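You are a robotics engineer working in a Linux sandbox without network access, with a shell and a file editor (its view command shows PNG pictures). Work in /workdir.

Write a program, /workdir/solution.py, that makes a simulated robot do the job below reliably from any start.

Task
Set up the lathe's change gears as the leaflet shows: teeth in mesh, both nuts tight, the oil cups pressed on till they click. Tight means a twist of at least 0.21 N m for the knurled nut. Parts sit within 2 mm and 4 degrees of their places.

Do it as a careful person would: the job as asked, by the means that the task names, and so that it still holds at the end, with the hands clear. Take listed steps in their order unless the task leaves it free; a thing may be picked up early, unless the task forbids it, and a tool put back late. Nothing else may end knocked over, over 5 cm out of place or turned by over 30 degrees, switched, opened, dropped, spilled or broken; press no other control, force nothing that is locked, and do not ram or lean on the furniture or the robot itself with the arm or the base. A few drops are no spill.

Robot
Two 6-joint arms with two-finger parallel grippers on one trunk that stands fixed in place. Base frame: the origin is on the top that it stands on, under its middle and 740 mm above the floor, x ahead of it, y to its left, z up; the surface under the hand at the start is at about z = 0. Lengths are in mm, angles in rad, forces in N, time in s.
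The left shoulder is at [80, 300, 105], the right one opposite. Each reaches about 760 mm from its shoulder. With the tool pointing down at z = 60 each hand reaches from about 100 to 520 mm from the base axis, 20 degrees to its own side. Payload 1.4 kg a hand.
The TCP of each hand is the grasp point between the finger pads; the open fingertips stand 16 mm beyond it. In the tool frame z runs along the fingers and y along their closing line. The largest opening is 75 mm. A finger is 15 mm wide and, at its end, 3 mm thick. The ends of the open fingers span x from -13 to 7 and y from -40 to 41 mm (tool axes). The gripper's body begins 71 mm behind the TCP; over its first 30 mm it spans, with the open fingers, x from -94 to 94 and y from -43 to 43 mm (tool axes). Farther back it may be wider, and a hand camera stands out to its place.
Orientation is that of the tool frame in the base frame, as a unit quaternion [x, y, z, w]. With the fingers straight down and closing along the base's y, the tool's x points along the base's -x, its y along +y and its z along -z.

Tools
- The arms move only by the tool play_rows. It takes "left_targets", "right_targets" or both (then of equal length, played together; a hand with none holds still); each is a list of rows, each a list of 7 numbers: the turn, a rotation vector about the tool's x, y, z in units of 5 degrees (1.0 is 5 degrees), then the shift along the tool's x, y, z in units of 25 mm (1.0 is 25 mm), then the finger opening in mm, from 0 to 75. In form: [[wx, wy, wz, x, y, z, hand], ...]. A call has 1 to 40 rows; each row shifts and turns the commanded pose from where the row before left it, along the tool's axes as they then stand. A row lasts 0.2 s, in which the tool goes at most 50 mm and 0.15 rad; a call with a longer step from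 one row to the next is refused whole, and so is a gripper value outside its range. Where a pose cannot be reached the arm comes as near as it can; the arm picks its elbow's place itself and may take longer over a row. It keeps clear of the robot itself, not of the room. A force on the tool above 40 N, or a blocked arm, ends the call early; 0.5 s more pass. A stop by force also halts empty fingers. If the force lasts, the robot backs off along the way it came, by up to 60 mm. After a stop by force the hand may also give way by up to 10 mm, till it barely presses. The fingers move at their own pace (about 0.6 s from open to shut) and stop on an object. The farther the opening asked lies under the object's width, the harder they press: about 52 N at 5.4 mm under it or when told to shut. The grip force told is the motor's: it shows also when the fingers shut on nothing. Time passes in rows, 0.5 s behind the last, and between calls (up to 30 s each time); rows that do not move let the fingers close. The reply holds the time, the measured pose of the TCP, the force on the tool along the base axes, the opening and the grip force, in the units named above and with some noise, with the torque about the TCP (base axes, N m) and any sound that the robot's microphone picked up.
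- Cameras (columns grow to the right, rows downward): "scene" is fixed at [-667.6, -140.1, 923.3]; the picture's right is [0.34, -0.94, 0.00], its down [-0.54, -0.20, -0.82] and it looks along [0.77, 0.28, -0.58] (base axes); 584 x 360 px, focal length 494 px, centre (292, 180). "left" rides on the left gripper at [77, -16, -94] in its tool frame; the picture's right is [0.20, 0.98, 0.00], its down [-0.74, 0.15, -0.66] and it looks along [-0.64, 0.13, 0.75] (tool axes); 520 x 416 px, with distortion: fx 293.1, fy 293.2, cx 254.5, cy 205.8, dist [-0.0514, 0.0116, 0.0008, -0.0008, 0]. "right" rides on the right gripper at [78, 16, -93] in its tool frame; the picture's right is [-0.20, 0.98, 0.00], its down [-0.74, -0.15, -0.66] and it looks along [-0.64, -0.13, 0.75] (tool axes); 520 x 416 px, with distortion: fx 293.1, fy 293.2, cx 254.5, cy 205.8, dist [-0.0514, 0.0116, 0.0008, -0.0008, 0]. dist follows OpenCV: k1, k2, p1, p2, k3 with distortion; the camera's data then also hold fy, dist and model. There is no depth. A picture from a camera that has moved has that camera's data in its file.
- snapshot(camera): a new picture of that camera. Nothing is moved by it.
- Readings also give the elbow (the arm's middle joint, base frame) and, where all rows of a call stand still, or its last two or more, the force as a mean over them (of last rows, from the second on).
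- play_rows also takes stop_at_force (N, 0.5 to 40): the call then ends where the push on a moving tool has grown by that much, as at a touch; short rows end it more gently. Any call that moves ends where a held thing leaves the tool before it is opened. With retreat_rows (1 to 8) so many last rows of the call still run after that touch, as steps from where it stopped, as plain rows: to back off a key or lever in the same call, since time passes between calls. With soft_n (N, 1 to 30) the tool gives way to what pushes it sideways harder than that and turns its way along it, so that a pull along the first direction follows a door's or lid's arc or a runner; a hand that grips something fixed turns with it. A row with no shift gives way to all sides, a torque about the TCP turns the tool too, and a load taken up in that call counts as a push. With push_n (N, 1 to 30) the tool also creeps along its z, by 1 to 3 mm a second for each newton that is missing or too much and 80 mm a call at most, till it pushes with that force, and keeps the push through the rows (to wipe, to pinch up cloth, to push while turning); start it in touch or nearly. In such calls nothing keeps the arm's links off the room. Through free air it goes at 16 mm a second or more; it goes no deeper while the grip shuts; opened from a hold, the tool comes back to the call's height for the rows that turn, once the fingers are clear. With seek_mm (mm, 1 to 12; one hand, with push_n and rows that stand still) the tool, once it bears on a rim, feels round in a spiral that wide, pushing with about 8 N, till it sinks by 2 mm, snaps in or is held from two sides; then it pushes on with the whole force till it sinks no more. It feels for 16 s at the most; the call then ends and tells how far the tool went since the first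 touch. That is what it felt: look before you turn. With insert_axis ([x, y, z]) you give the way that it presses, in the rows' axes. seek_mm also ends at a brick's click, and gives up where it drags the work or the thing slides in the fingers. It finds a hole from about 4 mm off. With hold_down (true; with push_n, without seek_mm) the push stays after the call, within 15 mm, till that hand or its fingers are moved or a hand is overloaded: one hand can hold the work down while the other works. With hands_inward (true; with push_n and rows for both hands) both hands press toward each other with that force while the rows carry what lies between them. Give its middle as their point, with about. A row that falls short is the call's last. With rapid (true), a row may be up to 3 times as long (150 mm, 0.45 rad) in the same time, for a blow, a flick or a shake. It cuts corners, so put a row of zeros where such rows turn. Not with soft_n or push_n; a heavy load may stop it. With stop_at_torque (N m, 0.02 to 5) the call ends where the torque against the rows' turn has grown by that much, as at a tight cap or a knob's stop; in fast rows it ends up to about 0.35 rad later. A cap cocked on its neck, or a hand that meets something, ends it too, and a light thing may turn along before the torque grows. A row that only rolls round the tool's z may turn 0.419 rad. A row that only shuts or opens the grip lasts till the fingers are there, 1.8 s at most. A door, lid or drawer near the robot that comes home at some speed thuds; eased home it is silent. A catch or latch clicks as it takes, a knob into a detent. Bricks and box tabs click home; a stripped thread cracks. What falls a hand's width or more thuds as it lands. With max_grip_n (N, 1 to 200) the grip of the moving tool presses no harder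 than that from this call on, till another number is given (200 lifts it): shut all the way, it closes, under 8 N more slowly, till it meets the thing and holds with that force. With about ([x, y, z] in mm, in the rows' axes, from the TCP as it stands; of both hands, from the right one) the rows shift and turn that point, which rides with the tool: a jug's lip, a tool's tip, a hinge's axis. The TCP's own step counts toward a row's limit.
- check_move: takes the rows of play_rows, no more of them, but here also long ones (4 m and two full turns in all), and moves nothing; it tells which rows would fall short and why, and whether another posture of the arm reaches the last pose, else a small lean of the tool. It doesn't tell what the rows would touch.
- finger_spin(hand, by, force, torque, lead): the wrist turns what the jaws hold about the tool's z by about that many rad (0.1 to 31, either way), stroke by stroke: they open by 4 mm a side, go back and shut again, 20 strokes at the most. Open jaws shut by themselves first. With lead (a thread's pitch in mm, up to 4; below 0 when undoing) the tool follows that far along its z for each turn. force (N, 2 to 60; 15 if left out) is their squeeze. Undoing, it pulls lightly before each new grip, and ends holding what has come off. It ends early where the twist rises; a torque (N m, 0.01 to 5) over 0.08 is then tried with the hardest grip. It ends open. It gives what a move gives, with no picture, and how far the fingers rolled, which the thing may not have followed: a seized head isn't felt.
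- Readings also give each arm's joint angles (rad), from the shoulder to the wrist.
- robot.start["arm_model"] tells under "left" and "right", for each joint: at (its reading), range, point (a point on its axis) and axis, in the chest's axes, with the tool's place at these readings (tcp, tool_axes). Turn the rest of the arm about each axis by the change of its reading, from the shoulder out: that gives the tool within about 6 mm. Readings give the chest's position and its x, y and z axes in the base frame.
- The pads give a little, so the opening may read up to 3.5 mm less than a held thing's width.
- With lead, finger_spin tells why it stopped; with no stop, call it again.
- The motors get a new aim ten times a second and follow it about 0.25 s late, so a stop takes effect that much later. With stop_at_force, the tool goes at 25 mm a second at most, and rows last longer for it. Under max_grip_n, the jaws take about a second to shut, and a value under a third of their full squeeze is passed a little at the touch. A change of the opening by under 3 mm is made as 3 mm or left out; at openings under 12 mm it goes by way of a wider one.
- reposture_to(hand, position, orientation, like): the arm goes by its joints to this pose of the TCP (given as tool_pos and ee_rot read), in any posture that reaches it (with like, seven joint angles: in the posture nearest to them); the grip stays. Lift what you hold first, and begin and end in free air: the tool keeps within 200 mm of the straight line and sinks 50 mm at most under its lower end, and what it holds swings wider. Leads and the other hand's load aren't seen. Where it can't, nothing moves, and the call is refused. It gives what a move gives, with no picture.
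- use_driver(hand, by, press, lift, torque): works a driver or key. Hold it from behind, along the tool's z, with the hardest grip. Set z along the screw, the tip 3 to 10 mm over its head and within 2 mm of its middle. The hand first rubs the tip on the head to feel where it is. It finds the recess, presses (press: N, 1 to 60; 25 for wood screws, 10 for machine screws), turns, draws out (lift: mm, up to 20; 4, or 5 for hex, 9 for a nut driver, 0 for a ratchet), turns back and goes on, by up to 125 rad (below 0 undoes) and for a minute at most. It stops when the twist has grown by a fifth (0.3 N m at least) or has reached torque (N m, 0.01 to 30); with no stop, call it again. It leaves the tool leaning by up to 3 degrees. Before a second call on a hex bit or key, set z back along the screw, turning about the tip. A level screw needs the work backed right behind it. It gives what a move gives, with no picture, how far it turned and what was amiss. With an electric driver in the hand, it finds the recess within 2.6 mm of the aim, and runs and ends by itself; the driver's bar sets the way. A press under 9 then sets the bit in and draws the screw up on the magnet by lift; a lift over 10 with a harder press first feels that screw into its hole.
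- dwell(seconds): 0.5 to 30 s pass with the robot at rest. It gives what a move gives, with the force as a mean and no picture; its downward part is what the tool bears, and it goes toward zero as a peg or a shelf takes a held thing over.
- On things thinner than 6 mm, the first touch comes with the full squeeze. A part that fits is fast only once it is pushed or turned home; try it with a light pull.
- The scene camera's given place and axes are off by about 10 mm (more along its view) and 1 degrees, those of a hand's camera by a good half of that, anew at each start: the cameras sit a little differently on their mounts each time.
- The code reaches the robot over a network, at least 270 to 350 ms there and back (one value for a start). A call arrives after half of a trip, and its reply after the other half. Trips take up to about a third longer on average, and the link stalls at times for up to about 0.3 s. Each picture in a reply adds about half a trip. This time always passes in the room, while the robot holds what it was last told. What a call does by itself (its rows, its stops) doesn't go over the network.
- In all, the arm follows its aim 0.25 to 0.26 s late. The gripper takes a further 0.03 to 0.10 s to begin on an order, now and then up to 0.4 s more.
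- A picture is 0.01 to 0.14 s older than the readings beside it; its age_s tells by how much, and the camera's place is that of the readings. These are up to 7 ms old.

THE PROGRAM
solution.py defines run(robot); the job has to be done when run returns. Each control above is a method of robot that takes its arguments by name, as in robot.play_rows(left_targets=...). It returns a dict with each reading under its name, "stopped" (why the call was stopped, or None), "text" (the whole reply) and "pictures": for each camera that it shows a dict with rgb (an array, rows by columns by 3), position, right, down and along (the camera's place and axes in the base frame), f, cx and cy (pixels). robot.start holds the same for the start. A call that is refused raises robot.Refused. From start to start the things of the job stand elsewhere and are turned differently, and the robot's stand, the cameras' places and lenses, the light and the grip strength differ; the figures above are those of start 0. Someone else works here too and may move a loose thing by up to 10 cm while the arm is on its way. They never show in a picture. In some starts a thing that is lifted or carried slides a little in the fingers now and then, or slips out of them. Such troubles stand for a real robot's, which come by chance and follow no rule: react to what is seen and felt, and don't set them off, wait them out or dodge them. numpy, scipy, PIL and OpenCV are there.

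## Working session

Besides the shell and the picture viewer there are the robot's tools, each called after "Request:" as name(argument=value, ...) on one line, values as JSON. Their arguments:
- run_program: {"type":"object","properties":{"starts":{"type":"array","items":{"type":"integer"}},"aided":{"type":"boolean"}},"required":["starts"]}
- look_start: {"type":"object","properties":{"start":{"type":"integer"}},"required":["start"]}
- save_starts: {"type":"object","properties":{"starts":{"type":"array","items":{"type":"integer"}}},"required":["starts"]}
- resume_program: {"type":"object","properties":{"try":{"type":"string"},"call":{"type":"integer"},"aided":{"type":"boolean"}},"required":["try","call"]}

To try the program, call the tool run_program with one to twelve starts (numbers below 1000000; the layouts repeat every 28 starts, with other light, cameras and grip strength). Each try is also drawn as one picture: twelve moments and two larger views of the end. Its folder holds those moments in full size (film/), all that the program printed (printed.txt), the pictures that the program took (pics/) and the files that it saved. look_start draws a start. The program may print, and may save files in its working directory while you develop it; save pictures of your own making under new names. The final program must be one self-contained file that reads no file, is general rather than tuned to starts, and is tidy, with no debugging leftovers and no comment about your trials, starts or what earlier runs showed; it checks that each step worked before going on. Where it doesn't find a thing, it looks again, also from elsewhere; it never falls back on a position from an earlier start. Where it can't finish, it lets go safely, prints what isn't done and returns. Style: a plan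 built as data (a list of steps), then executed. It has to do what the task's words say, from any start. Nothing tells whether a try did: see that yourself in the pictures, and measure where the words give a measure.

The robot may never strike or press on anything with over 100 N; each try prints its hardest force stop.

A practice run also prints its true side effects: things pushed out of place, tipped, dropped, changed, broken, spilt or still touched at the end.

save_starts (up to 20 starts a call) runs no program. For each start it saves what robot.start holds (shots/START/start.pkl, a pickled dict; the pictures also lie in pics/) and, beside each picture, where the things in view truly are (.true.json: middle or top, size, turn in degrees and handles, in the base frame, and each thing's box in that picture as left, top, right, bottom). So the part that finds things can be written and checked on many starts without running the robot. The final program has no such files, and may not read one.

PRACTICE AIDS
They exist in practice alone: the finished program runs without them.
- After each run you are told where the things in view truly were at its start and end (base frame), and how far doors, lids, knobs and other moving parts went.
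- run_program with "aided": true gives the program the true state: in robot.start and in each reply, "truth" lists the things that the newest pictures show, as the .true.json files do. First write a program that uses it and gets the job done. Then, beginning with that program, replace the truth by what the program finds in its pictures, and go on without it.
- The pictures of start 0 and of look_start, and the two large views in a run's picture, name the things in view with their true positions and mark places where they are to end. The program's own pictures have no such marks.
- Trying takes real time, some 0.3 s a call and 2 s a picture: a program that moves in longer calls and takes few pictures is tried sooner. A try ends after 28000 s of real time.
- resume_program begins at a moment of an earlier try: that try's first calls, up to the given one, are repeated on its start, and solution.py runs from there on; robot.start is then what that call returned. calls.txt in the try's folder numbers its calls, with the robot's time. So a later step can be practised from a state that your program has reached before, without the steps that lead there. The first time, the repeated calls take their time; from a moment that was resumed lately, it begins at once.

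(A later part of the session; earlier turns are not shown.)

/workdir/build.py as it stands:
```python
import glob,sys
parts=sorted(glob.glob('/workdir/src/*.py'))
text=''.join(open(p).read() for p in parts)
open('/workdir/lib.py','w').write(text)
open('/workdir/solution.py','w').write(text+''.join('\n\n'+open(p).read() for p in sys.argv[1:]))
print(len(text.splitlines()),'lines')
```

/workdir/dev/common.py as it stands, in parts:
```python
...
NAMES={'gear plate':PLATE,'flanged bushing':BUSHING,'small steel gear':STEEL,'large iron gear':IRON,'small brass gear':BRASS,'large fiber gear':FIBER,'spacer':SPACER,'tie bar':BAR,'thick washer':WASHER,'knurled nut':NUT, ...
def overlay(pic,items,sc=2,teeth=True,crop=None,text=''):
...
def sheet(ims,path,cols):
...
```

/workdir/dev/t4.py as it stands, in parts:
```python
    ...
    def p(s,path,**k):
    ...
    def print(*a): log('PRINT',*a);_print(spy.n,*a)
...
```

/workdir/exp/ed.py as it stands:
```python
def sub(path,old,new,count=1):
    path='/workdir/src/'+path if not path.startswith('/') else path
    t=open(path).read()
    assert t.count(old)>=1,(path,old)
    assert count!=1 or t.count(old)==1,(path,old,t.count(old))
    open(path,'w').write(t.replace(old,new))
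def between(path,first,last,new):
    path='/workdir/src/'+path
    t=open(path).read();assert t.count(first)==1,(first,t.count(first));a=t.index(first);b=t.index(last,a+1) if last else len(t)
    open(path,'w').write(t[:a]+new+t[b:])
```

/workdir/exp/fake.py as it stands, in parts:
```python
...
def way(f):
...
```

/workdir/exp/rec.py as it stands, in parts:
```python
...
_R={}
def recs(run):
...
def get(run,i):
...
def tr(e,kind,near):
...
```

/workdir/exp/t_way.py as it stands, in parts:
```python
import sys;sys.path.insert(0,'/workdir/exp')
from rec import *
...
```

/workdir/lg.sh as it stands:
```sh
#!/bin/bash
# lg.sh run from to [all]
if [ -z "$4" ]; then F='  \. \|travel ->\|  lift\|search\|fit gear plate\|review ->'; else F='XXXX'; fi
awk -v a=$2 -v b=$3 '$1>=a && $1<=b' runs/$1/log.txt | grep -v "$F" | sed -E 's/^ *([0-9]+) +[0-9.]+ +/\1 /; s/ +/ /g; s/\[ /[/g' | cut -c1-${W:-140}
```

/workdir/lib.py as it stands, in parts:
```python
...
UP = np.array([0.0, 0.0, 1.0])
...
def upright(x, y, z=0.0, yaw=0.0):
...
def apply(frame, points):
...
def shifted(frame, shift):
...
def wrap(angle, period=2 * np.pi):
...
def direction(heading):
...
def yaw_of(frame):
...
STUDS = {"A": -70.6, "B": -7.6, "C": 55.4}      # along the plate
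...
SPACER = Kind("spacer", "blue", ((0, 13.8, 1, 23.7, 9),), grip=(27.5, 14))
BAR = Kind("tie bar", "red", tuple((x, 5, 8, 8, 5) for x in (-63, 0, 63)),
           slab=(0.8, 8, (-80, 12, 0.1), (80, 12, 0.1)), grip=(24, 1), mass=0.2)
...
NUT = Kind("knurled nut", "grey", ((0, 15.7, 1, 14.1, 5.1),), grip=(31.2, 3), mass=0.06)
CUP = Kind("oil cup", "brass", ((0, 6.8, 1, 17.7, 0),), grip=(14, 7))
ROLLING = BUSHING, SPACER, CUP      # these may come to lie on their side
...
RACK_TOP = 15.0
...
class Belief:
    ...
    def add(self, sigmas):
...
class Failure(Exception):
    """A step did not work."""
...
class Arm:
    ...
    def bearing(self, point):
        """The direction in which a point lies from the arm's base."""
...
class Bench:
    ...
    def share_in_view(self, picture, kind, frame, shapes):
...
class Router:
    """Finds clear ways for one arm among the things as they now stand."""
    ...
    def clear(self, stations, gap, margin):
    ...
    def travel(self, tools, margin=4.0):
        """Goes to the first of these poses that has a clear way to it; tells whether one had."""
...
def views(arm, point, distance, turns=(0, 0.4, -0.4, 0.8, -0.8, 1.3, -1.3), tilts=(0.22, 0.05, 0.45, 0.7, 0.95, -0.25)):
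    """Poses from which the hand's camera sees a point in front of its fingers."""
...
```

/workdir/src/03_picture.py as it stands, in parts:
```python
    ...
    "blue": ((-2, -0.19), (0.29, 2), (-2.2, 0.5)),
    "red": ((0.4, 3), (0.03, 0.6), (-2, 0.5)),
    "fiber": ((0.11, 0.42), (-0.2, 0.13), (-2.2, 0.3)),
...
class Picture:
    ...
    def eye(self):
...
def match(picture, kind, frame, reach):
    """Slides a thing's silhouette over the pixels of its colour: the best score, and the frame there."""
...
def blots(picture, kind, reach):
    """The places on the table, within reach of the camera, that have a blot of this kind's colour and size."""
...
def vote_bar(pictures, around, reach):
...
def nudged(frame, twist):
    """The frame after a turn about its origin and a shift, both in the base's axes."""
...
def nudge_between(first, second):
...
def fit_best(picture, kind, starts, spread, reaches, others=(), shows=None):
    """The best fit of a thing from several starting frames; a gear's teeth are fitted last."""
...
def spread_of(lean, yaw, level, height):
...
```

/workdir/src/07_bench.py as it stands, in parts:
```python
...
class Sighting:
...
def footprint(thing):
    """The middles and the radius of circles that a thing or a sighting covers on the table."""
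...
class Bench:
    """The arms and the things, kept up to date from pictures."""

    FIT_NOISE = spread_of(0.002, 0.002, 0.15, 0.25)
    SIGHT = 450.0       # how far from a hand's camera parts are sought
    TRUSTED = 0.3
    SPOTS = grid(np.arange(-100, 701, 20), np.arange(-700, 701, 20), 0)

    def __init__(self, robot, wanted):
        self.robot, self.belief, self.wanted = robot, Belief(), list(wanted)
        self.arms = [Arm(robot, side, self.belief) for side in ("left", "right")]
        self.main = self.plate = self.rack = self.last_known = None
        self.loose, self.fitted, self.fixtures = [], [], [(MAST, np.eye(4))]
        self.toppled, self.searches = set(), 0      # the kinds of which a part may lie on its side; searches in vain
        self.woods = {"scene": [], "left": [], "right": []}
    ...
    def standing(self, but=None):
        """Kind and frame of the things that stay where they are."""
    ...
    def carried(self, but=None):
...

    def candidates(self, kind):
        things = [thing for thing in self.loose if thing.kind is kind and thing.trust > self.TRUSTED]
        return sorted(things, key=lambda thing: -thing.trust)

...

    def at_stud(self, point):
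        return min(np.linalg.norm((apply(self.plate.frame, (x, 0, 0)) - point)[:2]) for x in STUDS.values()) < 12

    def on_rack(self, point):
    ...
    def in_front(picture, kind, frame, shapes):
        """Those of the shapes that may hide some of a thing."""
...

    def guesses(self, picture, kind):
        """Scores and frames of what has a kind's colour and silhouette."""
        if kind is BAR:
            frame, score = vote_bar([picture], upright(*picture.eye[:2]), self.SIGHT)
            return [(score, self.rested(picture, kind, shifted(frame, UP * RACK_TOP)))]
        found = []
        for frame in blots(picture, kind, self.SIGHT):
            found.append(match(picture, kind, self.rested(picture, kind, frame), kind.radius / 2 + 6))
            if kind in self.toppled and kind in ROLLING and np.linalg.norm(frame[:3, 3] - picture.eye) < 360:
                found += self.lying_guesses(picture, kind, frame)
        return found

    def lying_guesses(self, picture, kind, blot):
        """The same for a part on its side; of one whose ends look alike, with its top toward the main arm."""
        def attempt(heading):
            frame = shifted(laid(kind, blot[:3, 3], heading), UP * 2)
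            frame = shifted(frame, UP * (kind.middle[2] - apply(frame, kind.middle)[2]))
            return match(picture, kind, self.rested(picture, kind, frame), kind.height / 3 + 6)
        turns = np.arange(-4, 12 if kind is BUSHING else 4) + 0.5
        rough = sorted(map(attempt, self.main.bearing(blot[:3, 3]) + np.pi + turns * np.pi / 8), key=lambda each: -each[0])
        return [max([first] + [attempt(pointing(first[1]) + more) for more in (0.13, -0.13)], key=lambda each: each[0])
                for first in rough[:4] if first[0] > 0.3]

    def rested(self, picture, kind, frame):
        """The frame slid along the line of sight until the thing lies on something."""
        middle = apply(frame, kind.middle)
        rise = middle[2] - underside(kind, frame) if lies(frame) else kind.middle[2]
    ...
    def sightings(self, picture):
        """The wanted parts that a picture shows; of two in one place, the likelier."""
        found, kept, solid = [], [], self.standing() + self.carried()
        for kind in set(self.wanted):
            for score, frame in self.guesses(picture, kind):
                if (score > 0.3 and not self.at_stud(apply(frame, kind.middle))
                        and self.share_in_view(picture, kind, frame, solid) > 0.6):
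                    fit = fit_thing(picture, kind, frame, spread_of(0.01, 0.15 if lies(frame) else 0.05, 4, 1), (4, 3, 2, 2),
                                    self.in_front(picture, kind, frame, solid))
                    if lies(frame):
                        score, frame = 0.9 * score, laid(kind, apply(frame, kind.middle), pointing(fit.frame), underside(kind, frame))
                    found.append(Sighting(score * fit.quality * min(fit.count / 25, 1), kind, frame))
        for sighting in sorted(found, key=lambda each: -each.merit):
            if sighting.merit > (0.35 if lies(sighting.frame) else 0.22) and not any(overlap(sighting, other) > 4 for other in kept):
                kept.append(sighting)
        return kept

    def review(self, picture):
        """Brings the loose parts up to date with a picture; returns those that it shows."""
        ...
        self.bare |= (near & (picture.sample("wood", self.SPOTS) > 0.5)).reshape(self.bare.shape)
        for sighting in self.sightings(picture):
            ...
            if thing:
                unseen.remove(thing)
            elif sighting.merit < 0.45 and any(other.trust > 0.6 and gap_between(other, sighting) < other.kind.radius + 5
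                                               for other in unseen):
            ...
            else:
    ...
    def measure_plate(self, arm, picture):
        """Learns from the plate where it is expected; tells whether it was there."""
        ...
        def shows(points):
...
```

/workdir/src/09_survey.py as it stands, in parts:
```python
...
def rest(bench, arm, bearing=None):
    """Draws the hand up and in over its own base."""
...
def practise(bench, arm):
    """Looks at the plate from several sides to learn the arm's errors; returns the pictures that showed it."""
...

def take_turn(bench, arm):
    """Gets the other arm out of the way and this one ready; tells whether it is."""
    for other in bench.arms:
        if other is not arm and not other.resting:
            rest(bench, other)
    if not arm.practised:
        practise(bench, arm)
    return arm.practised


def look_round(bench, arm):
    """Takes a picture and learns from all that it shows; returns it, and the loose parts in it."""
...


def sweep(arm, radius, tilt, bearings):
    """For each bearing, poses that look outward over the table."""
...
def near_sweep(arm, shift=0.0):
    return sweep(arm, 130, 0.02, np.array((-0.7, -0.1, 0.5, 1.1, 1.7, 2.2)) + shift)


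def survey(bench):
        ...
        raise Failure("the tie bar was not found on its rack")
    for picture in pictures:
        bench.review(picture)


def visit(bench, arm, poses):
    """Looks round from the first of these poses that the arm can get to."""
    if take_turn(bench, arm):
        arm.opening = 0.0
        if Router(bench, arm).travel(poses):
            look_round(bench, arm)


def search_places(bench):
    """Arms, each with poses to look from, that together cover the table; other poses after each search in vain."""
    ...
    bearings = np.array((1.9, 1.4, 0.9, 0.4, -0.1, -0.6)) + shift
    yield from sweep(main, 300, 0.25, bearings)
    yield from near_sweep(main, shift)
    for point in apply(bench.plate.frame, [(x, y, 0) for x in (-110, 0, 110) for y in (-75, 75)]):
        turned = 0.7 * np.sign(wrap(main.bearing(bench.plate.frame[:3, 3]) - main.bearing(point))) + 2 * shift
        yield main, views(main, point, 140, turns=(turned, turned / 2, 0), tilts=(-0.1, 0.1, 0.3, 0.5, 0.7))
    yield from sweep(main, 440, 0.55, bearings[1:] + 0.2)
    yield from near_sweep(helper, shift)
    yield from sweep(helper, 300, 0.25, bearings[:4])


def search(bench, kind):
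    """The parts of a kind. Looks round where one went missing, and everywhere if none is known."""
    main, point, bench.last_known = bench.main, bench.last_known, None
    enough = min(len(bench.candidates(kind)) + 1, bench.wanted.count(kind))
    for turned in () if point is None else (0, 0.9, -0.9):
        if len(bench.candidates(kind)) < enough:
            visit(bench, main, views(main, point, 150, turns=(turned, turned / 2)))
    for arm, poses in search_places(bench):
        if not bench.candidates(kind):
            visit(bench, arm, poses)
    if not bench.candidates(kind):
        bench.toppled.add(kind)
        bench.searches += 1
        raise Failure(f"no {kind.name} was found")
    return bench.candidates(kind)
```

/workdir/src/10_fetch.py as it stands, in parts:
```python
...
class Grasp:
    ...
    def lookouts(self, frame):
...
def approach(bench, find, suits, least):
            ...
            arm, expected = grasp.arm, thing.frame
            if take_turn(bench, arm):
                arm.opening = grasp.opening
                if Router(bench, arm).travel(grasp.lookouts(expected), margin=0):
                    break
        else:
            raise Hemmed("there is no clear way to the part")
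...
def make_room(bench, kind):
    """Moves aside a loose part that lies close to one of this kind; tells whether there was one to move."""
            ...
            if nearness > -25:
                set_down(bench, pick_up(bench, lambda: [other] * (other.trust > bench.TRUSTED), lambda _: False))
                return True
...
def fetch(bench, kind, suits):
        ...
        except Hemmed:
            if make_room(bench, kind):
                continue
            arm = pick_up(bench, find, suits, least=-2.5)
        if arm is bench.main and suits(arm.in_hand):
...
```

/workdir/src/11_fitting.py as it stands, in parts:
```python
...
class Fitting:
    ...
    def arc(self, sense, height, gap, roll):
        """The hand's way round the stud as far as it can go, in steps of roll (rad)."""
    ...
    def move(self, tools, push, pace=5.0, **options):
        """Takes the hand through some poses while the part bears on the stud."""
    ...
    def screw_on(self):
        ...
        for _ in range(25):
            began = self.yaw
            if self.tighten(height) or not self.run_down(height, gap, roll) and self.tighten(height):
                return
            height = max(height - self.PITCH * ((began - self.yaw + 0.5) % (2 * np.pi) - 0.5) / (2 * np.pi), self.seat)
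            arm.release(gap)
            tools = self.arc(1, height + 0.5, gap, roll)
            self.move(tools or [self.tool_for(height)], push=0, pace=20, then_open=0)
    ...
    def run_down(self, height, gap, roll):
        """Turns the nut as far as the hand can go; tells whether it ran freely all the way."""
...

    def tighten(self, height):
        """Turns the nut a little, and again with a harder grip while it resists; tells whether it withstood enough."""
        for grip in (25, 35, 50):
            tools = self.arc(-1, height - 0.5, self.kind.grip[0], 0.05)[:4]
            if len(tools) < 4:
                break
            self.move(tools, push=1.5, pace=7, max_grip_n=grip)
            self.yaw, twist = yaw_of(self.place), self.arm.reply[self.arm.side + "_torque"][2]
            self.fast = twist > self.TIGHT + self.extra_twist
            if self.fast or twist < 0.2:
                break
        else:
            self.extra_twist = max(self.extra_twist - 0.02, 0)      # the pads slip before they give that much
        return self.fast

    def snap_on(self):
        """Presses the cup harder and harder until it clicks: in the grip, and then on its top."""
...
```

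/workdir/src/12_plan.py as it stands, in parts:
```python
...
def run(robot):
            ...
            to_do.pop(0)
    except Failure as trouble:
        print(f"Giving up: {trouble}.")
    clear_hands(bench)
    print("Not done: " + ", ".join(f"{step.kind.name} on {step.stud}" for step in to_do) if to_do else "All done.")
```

```bash
cd /workdir && cat > /tmp/e1.py <<'EOF'
import sys;sys.path.insert(0,'/workdir/exp')
from ed import *
sub('03_picture.py','"red": ((0.4, 3), (0.03, 0.6), (-2, 0.5)),','"red": ((0.24, 3), (0.09, 0.6), (-2, 0.5)),')
between('07_bench.py','    def guesses(self, picture, kind):','    def lying_guesses','''    def guesses(self, picture, kind):
        """Scores and frames of what has a kind's colour and silhouette, or its edges where one is known to be."""
        found = []
        for thing in self.candidates(kind):
            middle = apply(thing.frame, kind.middle)
            if np.linalg.norm(middle - picture.eye) < 190 and picture.shows(middle[None])[0]:
                frame, quality = self.homed(picture, kind, thing.frame)
                found += [(0.6, frame)] if quality > 0.6 else []
        if kind is BAR:
            frame, score = vote_bar([picture], upright(*picture.eye[:2]), self.SIGHT)
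            frame = self.rested(picture, kind, shifted(frame, UP * RACK_TOP))
            return found + ([(score, frame), (score, self.homed(picture, kind, frame)[0])] if score > 0.3 else [])
        for frame in blots(picture, kind, self.SIGHT):
            found.append(match(picture, kind, self.rested(picture, kind, frame), kind.radius / 2 + 6))
            if kind in self.toppled and kind in ROLLING and np.linalg.norm(frame[:3, 3] - picture.eye) < 360:
                found += self.lying_guesses(picture, kind, frame)
        return found

    def homed(self, picture, kind, frame):
        """The frame slid over the table to where the picture has a part's edges, and the share of them found."""
        starts = [shifted(frame, shift) for shift in ((0, 0, 0), (4, 0, 0), (-4, 0, 0), (0, 4, 0), (0, -4, 0))]
        others = self.in_front(picture, kind, frame, self.standing() + self.carried())
        fit = fit_best(picture, kind, starts, spread_of(0.01, 0.05, 5, 1), (10, 6, 4, 2, 2), others)
        return nudged(frame, nudge_between(frame, fit.frame) * [0, 0, 1, 1, 1, 0]), fit.quality * min(fit.count / 25, 1)

''')
EOF
python /tmp/e1.py && python build.py && cat > exp/t_rc.py <<'EOF'
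import sys;sys.path.insert(0,'/workdir/exp')
from rec import *
import time
for a in sys.argv[1:]:
    run,i=a.split(':');b,arm,p,e=get(run,int(i));b.measure_plate(arm,p)
    t0=time.time()
    for t in b.loose:
        m=apply(t.frame,t.kind.middle);d=np.linalg.norm(m-p.eye)
        if t.trust>.3 and d<190 and p.shows(m[None])[0]:
            f,q=b.homed(p,t.kind,t.frame);T=tr(e,t.kind,m)
            print(' ',t.kind.name,round(d),round(q,2),(f-t.frame)[:3,3],T and apply(f,UP*t.kind.height/2)-T['centre'])
    S=b.sightings(p)
    print(a,[(s.kind.name[:5],round(s.merit,2),s.frame[:2,3].round().tolist()) for s in S],round(time.time()-t0,2))
EOF
OMP_NUM_THREADS=1 python exp/t_rc.py 048_start17:72 048_start17:74 048_start16:60 048_start9:42 048_start13:100
```

```text
2340 lines
  knurled nut 182 0.68 [1.5 4.2 0. ] [0.2 3.9 0.1]
  spacer 160 0.56 [6.5 0.6 0. ] [ 0.7  3.2 -0.1]
  knurled nut 107 0.74 [5.4 0.3 0. ] [0.7 3.3 0. ]
048_start17:72 [('knurl', np.float64(0.44), [138.0, -6.0]), ('knurl', np.float64(0.43), [97.0, 105.0])] 0.73
  spacer 160 0.65 [4.5 3.6 0. ] [ 2.3  3.7 -0.2]
  knurled nut 110 0.71 [2.9 3.8 0. ] [1.5 3.5 0.1]
  knurled nut 181 0.75 [2.2 1.6 0. ] [1.1 2.7 0. ]
048_start17:74 [('knurl', np.float64(0.43), [140.0, -4.0]), ('knurl', np.float64(0.43), [98.0, 106.0]), ('space', np.float64(0.38), [58.0, 64.0])] 0.81
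  oil cup 135 0.63 [-0.6 -1.   0. ] [47.6 -4.  -0.1]
  oil cup 175 0.69 [-0.5 -0.8  0. ] [-1.3 -2.3 -0.2]
  knurled nut 147 0.87 [-2.8  1.   0. ] [-3.1 -2.9  0.1]
048_start16:60 [('oil c', np.float64(0.54), [46.0, 86.0]), ('knurl', np.float64(0.52), [101.0, 27.0]), ('oil c', np.float64(0.4), [94.0, 84.0])] 0.52
  tie bar 142 0.86 [-2.8 -1.   0. ] [-3.1  1.4  0. ]
048_start9:42 [('washe', np.float64(0.63), [577.0, -213.0]), ('tie b', np.float64(0.56), [448.0, -96.0]), ('washe', np.float64(0.52), [539.0, -176.0])] 0.68
  tie bar 161 0.81 [-3.7  2.6  0. ] [-1.1 -0.8  0. ]
048_start13:100 [('washe', np.float64(0.73), [468.0, -106.0]), ('washe', np.float64(0.64), [507.0, -156.0]), ('tie b', np.float64(0.49), [379.0, -17.0]), ('knurl', np.float64(0.33), [288.0, -352.0]), ('washe', np.float64(0.31), [287.0, -391.0])] 0.68
```

```bash
cd /workdir && cat > exp/t_rc2.py <<'EOF'
import sys,collections;sys.path.insert(0,'/workdir/exp')
from rec import *
import rec
rng=np.random.default_rng(0);P=collections.defaultdict(list);N=collections.defaultdict(list)
for run in sys.argv[1:]:
    R=recs(run)
    for i in range(12,len(R),2):
        b,arm,p,e=get(run,i)
        if arm is None or arm.held or b.rack is None or not e['truth']: continue
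        for t in b.loose:
            m=apply(t.frame,t.kind.middle);d=np.linalg.norm(m-p.eye)
            if t.trust>.3 and d<190 and p.shows(m[None])[0] and t.kind in b.wanted:
                T=tr(e,t.kind,m)
                if T and np.linalg.norm((m-T['centre'])[:2])<8 and b.share_in_view(p,t.kind,t.frame,b.standing())>.6:
                    P[t.kind.name].append(b.homed(p,t.kind,t.frame)[1])
                    for _ in range(2):
                        f=shifted(t.frame,direction(rng.uniform(0,6.3))*rng.uniform(25,70));m2=apply(f,t.kind.middle)
                        if p.shows(m2[None])[0] and b.share_in_view(p,t.kind,f,b.standing())>.6 and all(np.linalg.norm((m2-x['centre'])[:2])>20 for x in e['truth'] if NAMES.get(x['name']) is t.kind):
                            N[t.kind.name].append(b.homed(p,t.kind,f)[1])
    rec._R.clear()
np.set_printoptions(precision=2)
for k in P: print(k,len(P[k]),np.percentile(P[k],[2,10,25,50]),'neg',len(N[k]),np.percentile(N[k] or [0],[50,90,98,100]))
EOF
OMP_NUM_THREADS=1 timeout 560 python exp/t_rc2.py 048_start17 048_start16 048_start9 048_start20 048_start22 048_start26
```

```text
bushing 7 [0.76 0.77 0.79 0.81] neg 12 [0.15 0.21 0.23 0.24]
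steel gear 4 [0.82 0.82 0.82 0.82] neg 8 [0.13 0.22 0.31 0.33]
iron gear 6 [0.78 0.79 0.8  0.82] neg 11 [0.14 0.16 0.17 0.17]
knurled nut 132 [0.28 0.32 0.6  0.68] neg 142 [0.17 0.3  0.35 0.52]
spacer 70 [0.41 0.43 0.47 0.6 ] neg 103 [0.17 0.29 0.4  0.43]
brass gear 3 [0.73 0.73 0.73 0.74] neg 4 [0.15 0.2  0.2  0.21]
tie bar 32 [0.83 0.85 0.87 0.92] neg 25 [0.24 0.45 0.63 0.63]
washer 7 [0.86 0.87 0.88 0.9 ] neg 10 [0.24 0.31 0.31 0.31]
oil cup 4 [0.45 0.49 0.58 0.64] neg 5 [0.04 0.25 0.35 0.37]
fiber gear 4 [0.82 0.83 0.83 0.83] neg 7 [0.15 0.18 0.18 0.18]
```

```bash
cd /workdir && cat > exp/t_rc3.py <<'EOF'
import sys,collections;sys.path.insert(0,'/workdir/exp')
from rec import *
import rec
ims=[]
for run in sys.argv[1:]:
    R=recs(run);last={}
    for i in range(12,len(R),1):
        b,arm,p,e=get(run,i)
        if arm is None or arm.held or b.rack is None or not e['truth']: continue
        for t in b.loose:
            m=apply(t.frame,t.kind.middle);d=np.linalg.norm(m-p.eye)
            if t.trust>.3 and d<190 and p.shows(m[None])[0] and t.kind in (SPACER,NUT,CUP) and t.kind in b.wanted:
                T=tr(e,t.kind,m);key=(t.kind.name,tuple((p.eye//25).tolist()),tuple((m//30).tolist()))
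                if key in last: continue
                last[key]=1
                if T and np.linalg.norm((m-T['centre'])[:2])<8 and b.share_in_view(p,t.kind,t.frame,b.standing())>.6:
                    f,q=b.homed(p,t.kind,t.frame)
                    if q<.58: ims.append(overlay(p,[(t.kind,f)],sc=1.6,crop=(m,110),text=f"{run[9:]}:{i} {t.kind.name[:4]} {q:.2f}"))
    rec._R.clear()
print(len(ims));sheet(ims[:24],'view/r.png',6)
EOF
OMP_NUM_THREADS=1 timeout 560 python exp/t_rc3.py 048_start17 048_start16 048_start26
```

```text
2
```

View /workdir/view/r.png

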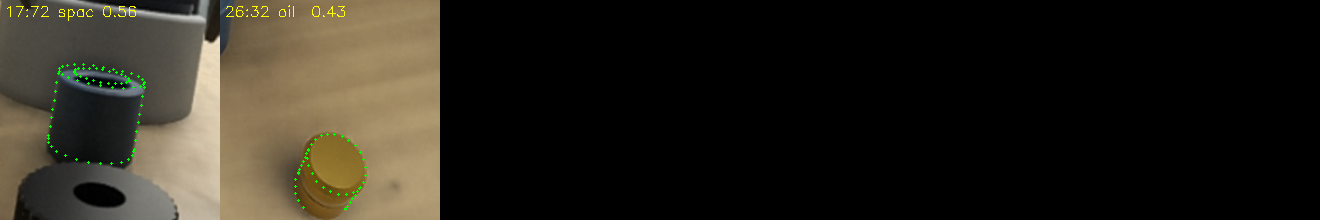

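```bash
cd /workdir && grep -n "=====" runs/048_start26/log.txt | tail -7; awk '$1>=330 && $1<=420' runs/048_start26/log.txt | grep -E "  \. |tighten ->" | sed -E 's/^ *([0-9]+) +[0-9.]+ +/\1 /; s/ +/ /g; s/\[ /[/g' | cut -c1-170 | head -70
```

```text
599: 227    0.0  ===== fiber gear C real 505 cpu 32
700: 266    0.0  ===== tie bar B real 587 cpu 36
761: 288    0.0  ===== washer A real 646 cpu 37
814: 307    0.0  ===== washer C real 683 cpu 39
864: 324    0.0  ===== knurled nut A real 715 cpu 41
1120: 473    0.0  ===== knurled nut C real 2061 cpu 52
3107:    pickle.dump(dump(f.bench),open(f'ck_{SPY[0].n}.pkl','wb'));log('=====',f.kind.name,f.step.stud,f'real {time.time()-T0:.0f} cpu {time.process_time():.0f}');co(f)
330 . 13 l [406.4 201. 135.7] h0.00 t-0.22 gap 30.4 F[-4.3 1.3 -4.1] tz 0.07 
332 . 3 l [403.5 202. 128.4] h0.00 t-0.22 gap 30.4 F[5.3 -0.9 1.6] tz 0.01 
333 . 2 l [404.3 201.6 129.4] h0.00 t-0.22 gap 30.4 F[-4.6 1.9 -3.2] tz -0.02 
334 . 4 l [405. 201.8 122.2] h-0.00 t-0.23 gap 30.4 F[5.7 -1.2 1. ] tz 0.00 
335 . 4 l [405.2 201.4 113.6] h0.00 t-0.22 gap 30.4 F[0.4 0.5 1.4] tz -0.02 
336 . 3 l [405.3 201.8 110. ] h-0.00 t-0.23 gap 30.4 F[5.1 -1.4 2.9] tz 0.04 
337 . 5 {'max_grip_n': 25} l [405.1 201.2 109.6] h-0.20 t-0.22 gap 30.4 F[-6.1 1.2 -0.9] tz 0.05 
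337 tighten -> False h 91.0 xy [0.6 0.9] lean 0.2 yaw 1.58 push 1.5
338 . 13 {'stop_at_torque': 0.18} l [408.3 204.1 108.7] h-1.78 t-0.23 gap 30.4 F[-5. 1.1 -1.2] tz -0.02 
339 . 1 {'then_open': 46.2} l [408.2 203.8 109.4] h-1.78 t-0.23 gap 46.5 F[-0.8 0.8 -1.6] tz -0.06 
340 . 29 {'then_open': 0} l [408.7 195. 111.9] h1.89 t-0.22 gap 30.4 F[-2.6 1.2 1.1] tz 0.05 
341 . 6 {'max_grip_n': 25} l [407.9 196.2 111.8] h1.68 t-0.22 gap 30.4 F[2.8 -1.3 2.3] tz 0.03 
341 tighten -> False h 93.2 xy [0.6 2.1] lean 0.8 yaw -2.83 push 1.5
342 . 28 {'stop_at_torque': 0.18} l [410.2 206.7 110.3] h-1.86 t-0.21 gap 30.4 F[-4.5 3.2 0.6] tz -0.01 
343 . 1 {'then_open': 46.2} l [410. 206.9 110.7] h-1.86 t-0.21 gap 46.5 F[-3.7 0.5 -2.1] tz 0.02 
344 . 29 {'then_open': 0} l [408.5 194.5 110.3] h1.83 t-0.22 gap 30.4 F[-2.6 0.3 -0.5] tz 0.05 
345 . 6 {'max_grip_n': 25} l [407.3 195.3 110.6] h1.62 t-0.22 gap 30.4 F[3.4 -3.6 4.3] tz 0.06 
345 tighten -> False h 92.0 xy [1.6 2.4] lean 0.5 yaw -2.91 push 1.5
346 . 27 {'stop_at_torque': 0.18} l [410.2 207.8 109.3] h-1.80 t-0.21 gap 30.4 F[-4. 1.2 0.2] tz 0.02 
347 . 1 {'then_open': 46.2} l [410.5 208. 110.4] h-1.80 t-0.21 gap 46.5 F[-4.2 1.8 -2.5] tz 0.00 
348 . 29 {'then_open': 0} l [408.5 195.9 109.8] h1.88 t-0.22 gap 30.7 F[-2.7 1.5 -0.9] tz -0.03 
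349 . 6 {'max_grip_n': 25} l [407.9 196.5 109.8] h1.67 t-0.22 gap 30.4 F[5.4 -0.7 2.8] tz 0.01 
349 tighten -> False h 91.2 xy [0.4 1.7] lean 0.5 yaw -2.85 push 1.5
350 . 28 {'stop_at_torque': 0.18} l [409.7 206.4 108.3] h-1.87 t-0.22 gap 30.4 F[-2.7 0.9 0.7] tz 0.00 
351 . 1 {'then_open': 46.2} l [409.9 206.2 108.6] h-1.87 t-0.22 gap 46.5 F[1.5 -0.2 1.1] tz -0.02 
352 . 30 {'then_open': 0} l [408.9 196. 108.8] h1.94 t-0.22 gap 31.0 F[-4.3 1.8 0.2] tz -0.02 
353 . 6 {'max_grip_n': 25} l [408.7 196.8 109. ] h1.72 t-0.22 gap 30.4 F[4.7 -2.1 3.3] tz 0.04 
353 tighten -> False h 90.4 xy [-0.3 2. ] lean 0.4 yaw -2.79 push 1.5
354 . 29 {'stop_at_torque': 0.18} l [410.2 205.9 107.5] h-1.94 t-0.21 gap 30.4 F[-5. 1.7 -0.1] tz 0.00 
355 . 1 {'then_open': 46.2} l [410.3 206.1 107.9] h-1.94 t-0.21 gap 46.5 F[-1. 1.2 -1.8] tz 0.02 
356 . 30 {'then_open': 0} l [408.5 194.6 107.1] h1.87 t-0.22 gap 31.0 F[-4.7 2.5 0.6] tz 0.03 
357 . 5 {'max_grip_n': 25} l [408. 196.2 107.3] h1.65 t-0.22 gap 31.0 F[3.6 -1.6 1.8] tz 0.09 
357 tighten -> False h 88.7 xy [0.5 2. ] lean 0.3 yaw -2.86 push 1.5
358 . 28 {'stop_at_torque': 0.18} l [410.2 207. 105.8] h-1.89 t-0.21 gap 30.4 F[-5.6 1.3 -1. ] tz 0.00 
359 . 1 {'then_open': 46.2} l [410.7 207. 106.1] h-1.89 t-0.21 gap 46.5 F[1.7 -0.1 0.4] tz -0.01 
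360 . 30 {'then_open': 0} l [408.9 195.7 107.5] h1.92 t-0.22 gap 31.0 F[-1.5 1.1 -0.7] tz -0.01 
361 . 6 {'max_grip_n': 25} l [408.4 196.9 107.6] h1.71 t-0.22 gap 31.0 F[4. -0.9 2.6] tz 0.02 
361 tighten -> False h 89.0 xy [-0.3 1.8] lean 0.7 yaw -2.81 push 1.5
362 . 29 {'stop_at_torque': 0.18} l [410.1 205.8 106.1] h-1.96 t-0.22 gap 30.4 F[-5.1 2.2 0. ] tz 0.05 
363 . 1 {'then_open': 46.2} l [410.4 205.9 106.5] h-1.96 t-0.22 gap 46.5 F[0.5 0.8 -0.4] tz -0.04 
364 . 30 {'then_open': 0} l [408.5 194.3 106.7] h1.84 t-0.22 gap 31.0 F[-2.6 0.3 -0.2] tz 0.01 
365 . 5 {'max_grip_n': 25} l [407.4 195.1 106.8] h1.63 t-0.22 gap 31.0 F[3.8 -2.7 3.2] tz 0.03 
365 tighten -> False h 88.2 xy [1.6 2.7] lean 0.6 yaw -2.89 push 1.5
366 . 28 {'stop_at_torque': 0.18} l [410.7 207.9 105.2] h-1.92 t-0.20 gap 30.4 F[-5.3 2.5 0.1] tz -0.03 
367 . 1 {'then_open': 46.2} l [411.2 206.9 105.8] h-1.92 t-0.20 gap 46.5 F[4. -1.1 1.2] tz -0.03 
368 . 30 {'then_open': 0} l [408.7 195.8 105.5] h1.89 t-0.22 gap 31.4 F[-2.5 1.2 0. ] tz 0.01 
369 . 6 {'max_grip_n': 25} l [407.8 196.3 105.6] h1.68 t-0.22 gap 31.0 F[6. -1.5 3.4] tz 0.00 
369 tighten -> False h 87.0 xy [0.5 1.9] lean 0.9 yaw -2.83 push 1.5
370 . 29 {'stop_at_torque': 0.18} l [409.7 205.5 103.8] h-2.00 t-0.22 gap 30.4 F[-5.6 1.8 0.2] tz -0.07 
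371 . 1 {'then_open': 46.2} l [408.9 205.7 104. ] h-2.00 t-0.22 gap 46.5 F[-1.3 1. -1.1] tz -0.01 
372 . 31 {'then_open': 0} l [408.2 195.2 105.8] h1.93 t-0.22 gap 31.4 F[-4.7 1.4 -0.3] tz 0.03 
373 . 6 {'max_grip_n': 25} l [408.1 196.3 105.9] h1.72 t-0.22 gap 31.4 F[5. -2.3 3.5] tz 0.03 
373 tighten -> False h 87.3 xy [0.4 2. ] lean 0.9 yaw -2.80 push 1.5
374 . 29 {'stop_at_torque': 0.18} l [410. 206.4 104.9] h-1.95 t-0.21 gap 31.0 F[-5.7 2.9 0.1] tz 0.00 
375 . 1 {'then_open': 46.2} l [409.5 206.6 105.8] h-1.94 t-0.21 gap 46.2 F[-3.8 0.8 -2.6] tz 0.04 
376 . 30 {'then_open': 0} l [408.5 195. 105.1] h1.86 t-0.22 gap 31.0 F[-2.9 0.7 -0.6] tz 0.02 
377 . 5 {'max_grip_n': 25} l [407.8 196.1 105.1] h1.65 t-0.23 gap 31.0 F[3.3 -1.1 1.8] tz 0.10 
377 tighten -> False h 86.5 xy [0.5 2. ] lean 0.8 yaw -2.87 push 1.5
378 . 28 {'stop_at_torque': 0.18} l [406.7 202.3 104.3] h-0.51 t-0.23 gap 30.4 F[0.7 0.5 0.6] tz -0.26 stopped in row 19 (left hand): the torque grew by the amount asked;
379 . 5 {'max_grip_n': 25} l [406.7 202.1 103.5] h-0.65 t-0.24 gap 30.7 F[-4.6 0.3 1.9] tz 0.28 
380 . 5 {'max_grip_n': 35} l [406.1 202.2 103.5] h-0.78 t-0.23 gap 31.0 F[-4.2 1.1 1. ] tz 0.36 
381 . 5 {'max_grip_n': 50} l [406.2 203.1 103.5] h-0.90 t-0.23 gap 30.7 F[-5.7 1. 0.7] tz 0.32 
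381 tighten -> False h 85.0 xy [0.6 0.4] lean 0.3 yaw 0.88 push 1.5
382 . 1 {'then_open': 46.2} l [405.3 203.4 102.7] h-0.87 t-0.23 gap 45.9 F[3.2 -0.4 1.7] tz -0.01 
383 . 22 {'then_open': 0} l [408.5 196.8 100.4] h1.89 t-0.22 gap 30.7 F[-3.1 1. 0. ] tz 0.11 
384 . 6 {'max_grip_n': 25} l [408.6 199.6 100.1] h1.69 t-0.23 gap 31.0 F[6. -2.1 4.1] tz 0.11 
384 tighten -> False h 81.5 xy [-2.3 -0.2] lean 0.7 yaw -2.82 push 1.5
385 . 29 {'stop_at_torque': 0.18} l [409. 201.2 99.9] h1.46 t-0.24 gap 30.4 F[-0.8 0.7 0.1] tz -0.29 stopped in row 4 (left hand): the torque grew by the amount asked; th
386 . 5 {'max_grip_n': 25} l [408.4 199.6 100.1] h1.31 t-0.23 gap 31.0 F[5.9 -0.1 2.9] tz 0.29 
387 . 5 {'max_grip_n': 35} l [407.5 198.7 99.9] h1.17 t-0.22 gap 31.0 F[3. -0.1 1.1] tz 0.22 
```

```bash
cd /workdir && cat > /tmp/e2.py <<'EOF'
import sys;sys.path.insert(0,'/workdir/exp')
from ed import *
sub('07_bench.py',"found += [(0.6, frame)] if quality > 0.6 else []","found += [(0.6, frame)] if quality > (0.7 if kind.slab else 0.53) else []")
sub('07_bench.py','''    def candidates(self, kind):
        things = [thing for thing in self.loose if thing.kind is kind and thing.trust > self.TRUSTED]
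''','''    def candidates(self, kind, trust=TRUSTED):
        things = [thing for thing in self.loose if thing.kind is kind and thing.trust > trust]
''')
sub('07_bench.py','''    def at_stud(self, point):
        return min(np.linalg.norm((apply(self.plate.frame, (x, 0, 0)) - point)[:2]) for x in STUDS.values()) < 12
''','''    def at_stud(self, thing):
        """Whether a stud stands where a thing or a sighting would be."""
        middles, radius = footprint(thing)
        studs = apply(self.plate.frame, [(x, 0, 0) for x in STUDS.values()])[:, :2]
        return np.linalg.norm(middles[:, None] - studs, axis=2).min() < max(12, radius + 4)
''')
sub('07_bench.py','''                if (score > 0.3 and not self.at_stud(apply(frame, kind.middle))
''','''                if (score > 0.3 and not self.at_stud(Sighting(score, kind, frame))
''')
sub('07_bench.py',"    TRUSTED = 0.3\n","    TRUSTED, SURE = 0.3, 0.6\n")
sub('07_bench.py',"any(other.trust > 0.6 and gap_between","any(other.trust > self.SURE and gap_between")

between('09_survey.py','def take_turn','def look_round','''def take_turn(bench, arm):
    """Gets the other arm out of this one's way."""
    for other in bench.arms:
        if other is not arm and not other.resting:
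            rest(bench, other)


''')
sub('09_survey.py','''    return sweep(arm, 130, 0.02, np.array((-0.7, -0.1, 0.5, 1.1, 1.7, 2.2)) + shift)
''','''    return sweep(arm, 130, 0.02, np.array((-0.7, -0.1, 0.5, 1.1, 1.7, 2.2, 2.6)) + shift)
''')
sub('09_survey.py','''    for picture in pictures:
        bench.review(picture)

''','''    for picture in pictures:
        bench.review(picture)
    take_turn(bench, bench.helper)
    for picture in practise(bench, bench.helper):
        bench.review(picture)

''')
between('09_survey.py','def visit','def search_places','''def visit(bench, arm, poses):
    """Looks round from the first of these poses that the arm can get to."""
    take_turn(bench, arm)
    arm.opening = 0.0
    if Router(bench, arm).travel(poses):
        look_round(bench, arm)


''')
between('09_survey.py','    yield from sweep(main, 300, 0.25, bearings)',None,'''    yield from sweep(main, 300, 0.25, bearings)
    yield from near_sweep(helper, shift)
    yield from near_sweep(main, shift)
    for point in apply(bench.plate.frame, [(x, y, 0) for x in (-110, 0, 110) for y in (-75, 75)]):
        turned = 0.7 * np.sign(wrap(main.bearing(bench.plate.frame[:3, 3]) - main.bearing(point))) + 2 * shift
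        yield main, views(main, point, 140, turns=(turned, turned / 2, 0), tilts=(-0.1, 0.1, 0.3, 0.5, 0.7))
    yield from sweep(main, 440, 0.55, bearings[1:] + 0.2)
    yield from sweep(helper, 300, 0.25, bearings[:4])


def look_everywhere(bench, kind, besides=()):
    """Looks over the table until a part of a kind is known, besides some; tells whether one is."""
    for arm, poses in search_places(bench):
        if not set(bench.candidates(kind)) - set(besides):
            visit(bench, arm, poses)
    return bool(set(bench.candidates(kind)) - set(besides))


def search(bench, kind):
    """The parts of a kind. Looks round where one went missing, and everywhere if none is known."""
    main, point, bench.last_known = bench.main, bench.last_known, None
    enough = min(len(bench.candidates(kind, bench.SURE)) + 1, bench.wanted.count(kind))
    for turned in () if point is None else (0, 0.9, -0.9):
        if len(bench.candidates(kind, bench.SURE)) < enough:
            visit(bench, main, views(main, point, 150, turns=(turned, turned / 2)))
    if not look_everywhere(bench, kind):
        bench.toppled.add(kind)
        bench.searches += 1
        raise Failure(f"no {kind.name} was found")
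    return bench.candidates(kind)
''')
sub('10_fetch.py','''            if take_turn(bench, arm):
                arm.opening = grasp.opening
                if Router(bench, arm).travel(grasp.lookouts(expected), margin=0):
                    break
''','''            take_turn(bench, arm)
            arm.opening = grasp.opening
            if Router(bench, arm).travel(grasp.lookouts(expected), margin=0):
                break
''')
sub('10_fetch.py',"lambda: [other] * (other.trust > bench.TRUSTED), lambda _: False)","lambda: [other] if other.trust > bench.TRUSTED else [], lambda _: False)")
sub('10_fetch.py','''            if make_room(bench, kind):
                continue
''','''            if make_room(bench, kind) or look_everywhere(bench, kind, besides=bench.candidates(kind)):
                continue
''')
between('11_fitting.py','''            began = self.yaw
''','''            height = max(height - self.PITCH''','''            began = self.yaw
            if not self.tighten(height) and not self.run_down(height, gap, roll):
                self.tighten(height)
            if self.fast:
                return
''')
between('11_fitting.py','    def tighten(self, height):','    def snap_on','''    def tighten(self, height):
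        """Turns the nut a little; if it resists, on by small steps and with a harder grip. Tells whether it resisted."""
        resists = False
        for grip in (25, 25, 35, 35, 50, 50, 50, 50):
            tools = self.arc(-1, height - 0.5, self.kind.grip[0], 0.05)[:3 if resists else 4]
            if len(tools) < 3:
                break
            self.move(tools, push=1.5, pace=7, max_grip_n=grip)
            self.yaw, twist = yaw_of(self.place), self.arm.reply[self.arm.side + "_torque"][2]
            resists, self.fast = resists or twist > 0.2, twist > self.TIGHT + self.extra_twist
            if self.fast or not resists:
                break
        self.extra_twist = max(self.extra_twist - 0.02 * resists, 0)    # the pads may slip before they give that much
        return resists

''')
EOF
python /tmp/e2.py && python build.py && cat exp/t_plan.py exp/fake.py
```

```text
2350 lines
import sys;sys.path.insert(0,'/workdir/exp')
from fake import *
for n in [int(a) for a in sys.argv[1:]] or range(28):
    b=make(n);t0=time.time()
    for s in PLAN:
        if not b.candidates(s.kind): b.fitted.append((s.kind,upright(STUDS[s.stud],0,s.seat)));continue
        try: Fitting(b,Step(s.kind,s.stud,s.seat,way)).carry_out()
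        except Failure as e: print('FAIL',e);break
    print(n,f'{time.time()-t0:.0f}s r{b.main.distance(b.plate.frame[:3,3]):.0f}',' '.join(LOGS)[:400],flush=True)
import sys;sys.path.insert(0,'/workdir')
import lib
from lib import *
exec(open('/workdir/dev/common.py').read())
ALL=pickle.load(open('/workdir/allt.pkl','rb'))
def tframe(t): return upright(*t['centre'][:2],15 if t['name'] in('tie bar','thick washer') else 0,np.radians(t['yaw']))
class R: pass
def go(s,st,pace=30,then_open=None,**k):
    s.resting=False
    if len(st): s.q=np.array(st[-1]);s.command=s.q.copy()
    if s.opening or not s.held and s.gap>45: s.gap=s.opening
    if then_open is not None: s.opening=then_open;s.gap=then_open or s.width
Arm.go=go;Arm.play=go
Bench.look=lambda s,a:None;Bench.measure_plate=Bench.measure_held=Bench.measure_part=Bench.recognise_plate=lambda *a:True
Bench.review=lambda s,p:list(s.loose);Bench.height_on_stud=lambda s,p,k,ax,lo,hi:lo+2.5
LOGS=[];BB=[None]
th=lib.take_hold
def take(arm,thing,g):
    B=BB[0]
    if arm is not B.main or g.tilt!=.22 or g.spare!=24 or not stands(thing.frame): LOGS.append(f"{thing.kind.name[:4]}:{'H' if arm is not B.main else ''}{'E' if g.endwise else 'L' if lies(thing.frame) else '' if stands(thing.frame) else 'V'}t{g.tilt}{'s%d'%g.spare if g.spare!=24 else ''}r{arm.distance(thing.frame[:3,3]):.0f}")
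    th(arm,thing,g)
lib.take_hold=take
sd=lib.set_down
def setd(b,a):
    t=a.held;ih=a.in_hand;sd(b,a);tt=np.arctan2(a.tool[2,0],-a.tool[2,2])
    LOGS.append(f"{'STAND' if stands(t.frame) else 'LAY' if lies(t.frame) else 'INV'}({tt:.2f}/{tilt_in(ih):.2f})")
lib.set_down=setd
def way(f):
    f.arm.go([f.arm.reach(f.tool_for(f.seat))],5);f.fast=True
    if f.kind in(NUT,BRASS):
        arc=(len(f.arc(1,f.seat,46,.13))+len(f.arc(-1,f.seat,46,.13)))*.13
        if arc<3.2: LOGS.append(f"{f.kind.name[:4]}arc{arc:.1f}")
def make(n):
    r=R();r.start=pickle.load(open(f'/workdir/shots/{n}/start.pkl','rb'));T=list(ALL[n].values());LOGS.clear()
    BB[0]=b=Bench(r,[s.kind for s in PLAN])
    for t in T:
        if t['name'] in NAMES:
            x=Thing(b.belief,NAMES[t['name']],tframe(t));x.trust=1
            if x.kind is PLATE: b.plate=x
            else: b.loose.append(x)
    bar=[t for t in b.loose if t.kind is BAR][0].frame@pose((0,0,-15))
    if apply(inverse(bar),b.plate.frame[:3,3])[1]>0: bar=bar@upright(0,0,0,np.pi)
    b.rack=bar@pose((52,0,0));b.fixtures+=[(LEAFLET,bar@pose((30,95,0))@LEAFLET_LEAN),(RACK,b.rack)]
    b.main=min(b.arms,key=lambda a:a.distance(b.plate.frame[:3,3]))
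    S=b.SPOTS;b.bare[:]=(S[:,0]-np.sign(b.main.chain.base[1])*S[:,1]+330>0).reshape(b.bare.shape)
    for a in b.arms: a.opening=a.gap=0;rest(b,a);a.practised=True
    return b
```

```bash
cd /workdir && python - <<'EOF'
import sys;sys.path.insert(0,'/workdir/exp')
from ed import *
sub('12_plan.py','''    except Failure as trouble:
        print(f"Giving up: {trouble}.")
''','''    except Exception as trouble:    # whatever it is, the hands are cleared before the end
        print(f"Giving up: {trouble}.")
''')
EOF
python build.py; cp -r src bak/src_c12a; grep -h "PRINT" runs/048_start{0,4,8,24,20,22,27}/log.txt | sed -E 's/ +/ /g' | cut -c1-140; ./lg.sh 048_start8 222 229 a | head -40
```

```text
2350 lines
 56 111.8 PRINT Trouble with the bushing: forced drop.
 179 346.3 PRINT Trouble with the spacer: forced drop.
 219 410.4 PRINT Trouble with the spacer: the spacer sticks 31 mm above its seat.
 269 506.2 PRINT Trouble with the spacer: stopped in row 8 (left hand): the held thing left the tool; the commanded pose is now the measured
 592 1297.6 PRINT All done.
 37 78.8 PRINT Trouble with the bushing: forced drop.
 544 1240.0 PRINT Trouble with the oil cup: forced drop.
 631 1390.5 PRINT All done.
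 83 168.5 PRINT Trouble with the bushing: forced drop.
 227 447.1 PRINT Trouble with the spacer: the left hand cannot reach [465. 373. 141.].
 505 1197.8 PRINT Trouble with the oil cup: forced drop.
 575 1319.5 PRINT All done.
 57 114.8 PRINT Trouble with the bushing: forced drop.
 336 641.6 PRINT Trouble with the washer: forced drop.
 606 1391.9 PRINT Trouble with the oil cup: forced drop.
 644 1467.5 PRINT All done.
 117 207.1 PRINT Trouble with the steel gear: the steel gear sticks 30 mm above its seat.
 366 780.9 PRINT Trouble with the knurled nut: the knurled nut slipped out of the fingers.
 539 1218.4 PRINT All done.
 543 1213.9 PRINT All done.
 31 69.6 PRINT Trouble with the bushing: the left hand cannot reach [428. 447. 158.].
 331 593.4 PRINT Trouble with the knurled nut: forced drop.
 394 0.0 PRINT Trouble with the knurled nut: there is no clear way to the part.
 396 843.2 PRINT Trouble with the knurled nut: there is no clear way to the part.
 396 843.2 PRINT Trouble with the knurled nut: there is no clear way to the part.
 396 843.2 PRINT Trouble with the knurled nut: there is no clear way to the part.
 396 843.2 PRINT Trouble with the knurled nut: there is no clear way to the part.
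 396 843.2 PRINT Trouble with the knurled nut: there is no clear way to the part.
 396 843.2 PRINT Trouble with the knurled nut: there is no clear way to the part.
 396 843.2 PRINT Trouble with the knurled nut: there is no clear way to the part.
 396 843.2 PRINT Giving up: the knurled nut could not be fitted on stud C.
 398 870.9 PRINT Not done: knurled nut on C, oil cup on A, oil cup on B, oil cup on C
222 look 44
222 fit gear plate q 0.77 n 82 [379. 163.9 -0.1] lean 0.1
222 review -> spac(259,37)1.5 wash(346,-13)1.5
222 fit spacer q 0.89 n 75 [259.6 36.9 -0.1] lean 0.0
222 measure_part -> True [259.6 36.9 -0. ] err [-2.4 -0.1 -0.2]
222 approach -> left tilt 0.22 spare 24 
222 take_hold 
223 . 6 l [257.8 38.2 34.4] h-0.00 t-0.22 gap 51.4 F[0.6 0.7 2. ] tz -0.03 
224 . 2 l [259.4 38.6 32. ] h-0.00 t-0.22 gap 51.4 F[-0.4 -0.9 1.5] tz -0.02 
224 settle -> [0.9 0.5 0.8]
225 . 0 {'then_open': 0, 'max_grip_n': 200} l [259.4 38.4 31.9] h-0.00 t-0.22 gap 26.6 F[0.1 -1.5 3.8] tz 0.05 
225 take_hold -> in_hand [5.7 -0. 31.4] tilt 0.222 side 0.001
225 lift 
226 . 3 l [260.4 37.6 58.2] h-0.00 t-0.22 gap 26.6 F[1.3 -1.5 -1.5] tz -0.01 
227 . 25 l [457.5 401.6 140.9] h-0.01 t-0.22 gap 26.6 F[7.9 1.7 2. ] tz -0.03 
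227 travel -> True
227 PRINT Trouble with the spacer: the left hand cannot reach [465. 373. 141.].
227 lift 
228 . 3 l [457.4 401.8 155.6] h-0.01 t-0.21 gap 26.6 F[-4.1 -1.3 -2.8] tz 0.02 
228 line_up 
229 . 8 l [426. 212.9 148. ] h0.00 t-0.22 gap 26.6 F[6.5 -1.6 1.9] tz -0.04 
229 travel -> True
```

```bash
cd /workdir && W=150 ./lg.sh 048_start20 100 132 | head -70
```

```text
100 settle -> [-0.2 -0.7 0.7]
100 line_up -> None h 74.7 xy [-0.4 0.7] lean 0.0 yaw -2.46 push 0.0
100 lower 
101 descend -> [67.7 0. 2.5] h 67.3 xy [0.2 -0.4] lean 0.1 yaw -2.46 push 0.0
102 descend -> [60.3 0. 2.5] h 66.0 xy [-0.4 0.3] lean 0.0 yaw -2.46 push 0.0
103 descend -> [50.7 2.3 5. ] h 62.9 xy [0.2 -0.7] lean 0.7 yaw -2.45 push 2.280987737055182
104 descend -> [49.3 7.1 5. ] h 60.7 xy [-0.7 0.1] lean 0.7 yaw -2.46 push 7.141239099816179
105 descend -> [48.6 11.7 5. ] h 57.2 xy [0. -0.8] lean 0.4 yaw -2.45 push 11.703629984297674
106 descend -> [46.2 15.2 5. ] h 54.6 xy [-0.1 0.2] lean 0.3 yaw -2.46 push 15.15408271808517
107 descend -> [44.8 18.5 5. ] h 52.5 xy [1.4 0.5] lean 0.2 yaw -2.45 push 18.49590472114682
108 descend -> [43.7 21.6 5. ] h 51.7 xy [1.6 1. ] lean 0.1 yaw -2.46 push 21.590449745088204
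109 descend -> [43.9 24.8 5. ] h 51.8 xy [1.7 1.3] lean 0.2 yaw -2.45 push 24.77697164879767
110 descend -> [44.5 26. 5. ] h 51.5 xy [1.4 1.8] lean 0.1 yaw -2.46 push 26.0
111 descend -> [44.2 26. 5. ] h 51.7 xy [2. 0.8] lean 0.1 yaw -2.45 push 26.0
112 descend -> [44.4 26. 5. ] h 51.7 xy [1.8 1. ] lean 0.1 yaw -2.46 push 26.0
113 descend -> [44.4 26. 5. ] h 51.7 xy [2.1 0.8] lean 0.1 yaw -2.45 push 26.0
114 descend -> [44.4 26. 5. ] h 51.7 xy [1.7 1.1] lean 0.1 yaw -2.46 push 26.0
115 descend -> [44.4 26. 5. ] h 51.7 xy [1.9 1. ] lean 0.2 yaw -2.45 push 26.0
116 descend -> [44.4 26. 5. ] h 51.7 xy [1.5 1.5] lean 0.1 yaw -2.46 push 26.0
117 descend -> [44.4 26. 5. ] h 51.4 xy [2.1 1.1] lean 0.1 yaw -2.45 push 26.0
117 lower FAILS the steel gear sticks 30 mm above its seat
117 PRINT Trouble with the steel gear: the steel gear sticks 30 mm above its seat.
117 let_go 
120 inspect 
121 look 24
121 height_on_stud -> 56.23371661059693
123 look 25
123 height_on_stud -> 55.97133378140017
123 inspect -> 55.97133378140017 seat 21.7 err [-2.3 0. -33.5]
123 take_again 
124 take_hold 
125 settle -> [0. -0.2 0.6]
126 take_hold -> in_hand [5.3 -0. 31.5] tilt 0.220 side 0.001
126 take_again -> None h 56.0 xy [0.1 -0.1] lean 0.0 yaw -0.00 push 0.0
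126 lower 
127 descend -> [40. 0. 5.] h 55.1 xy [-0. -0.8] lean 1.0 yaw 0.00 push 0.0
128 descend -> [41.1 6.1 5. ] h 54.7 xy [-0.1 -0.4] lean 1.0 yaw 0.00 push 6.050853203211711
129 descend -> [42.6 11.5 5. ] h 51.9 xy [0.6 -0.7] lean 0.6 yaw 0.00 push 11.497397613083109
130 descend -> [40.9 15.2 5. ] h 47.4 xy [-0.1 0.3] lean 0.5 yaw -0.00 push 15.217563293264828
131 descend -> [37.3 17.8 5. ] h 40.3 xy [1. -0.2] lean 0.1 yaw 0.00 push 17.807259769544153
132 descend -> [30.6 19. 5. ] h 31.0 xy [0.6 0.2] lean 0.1 yaw 0.00 push 18.995302751131643
```

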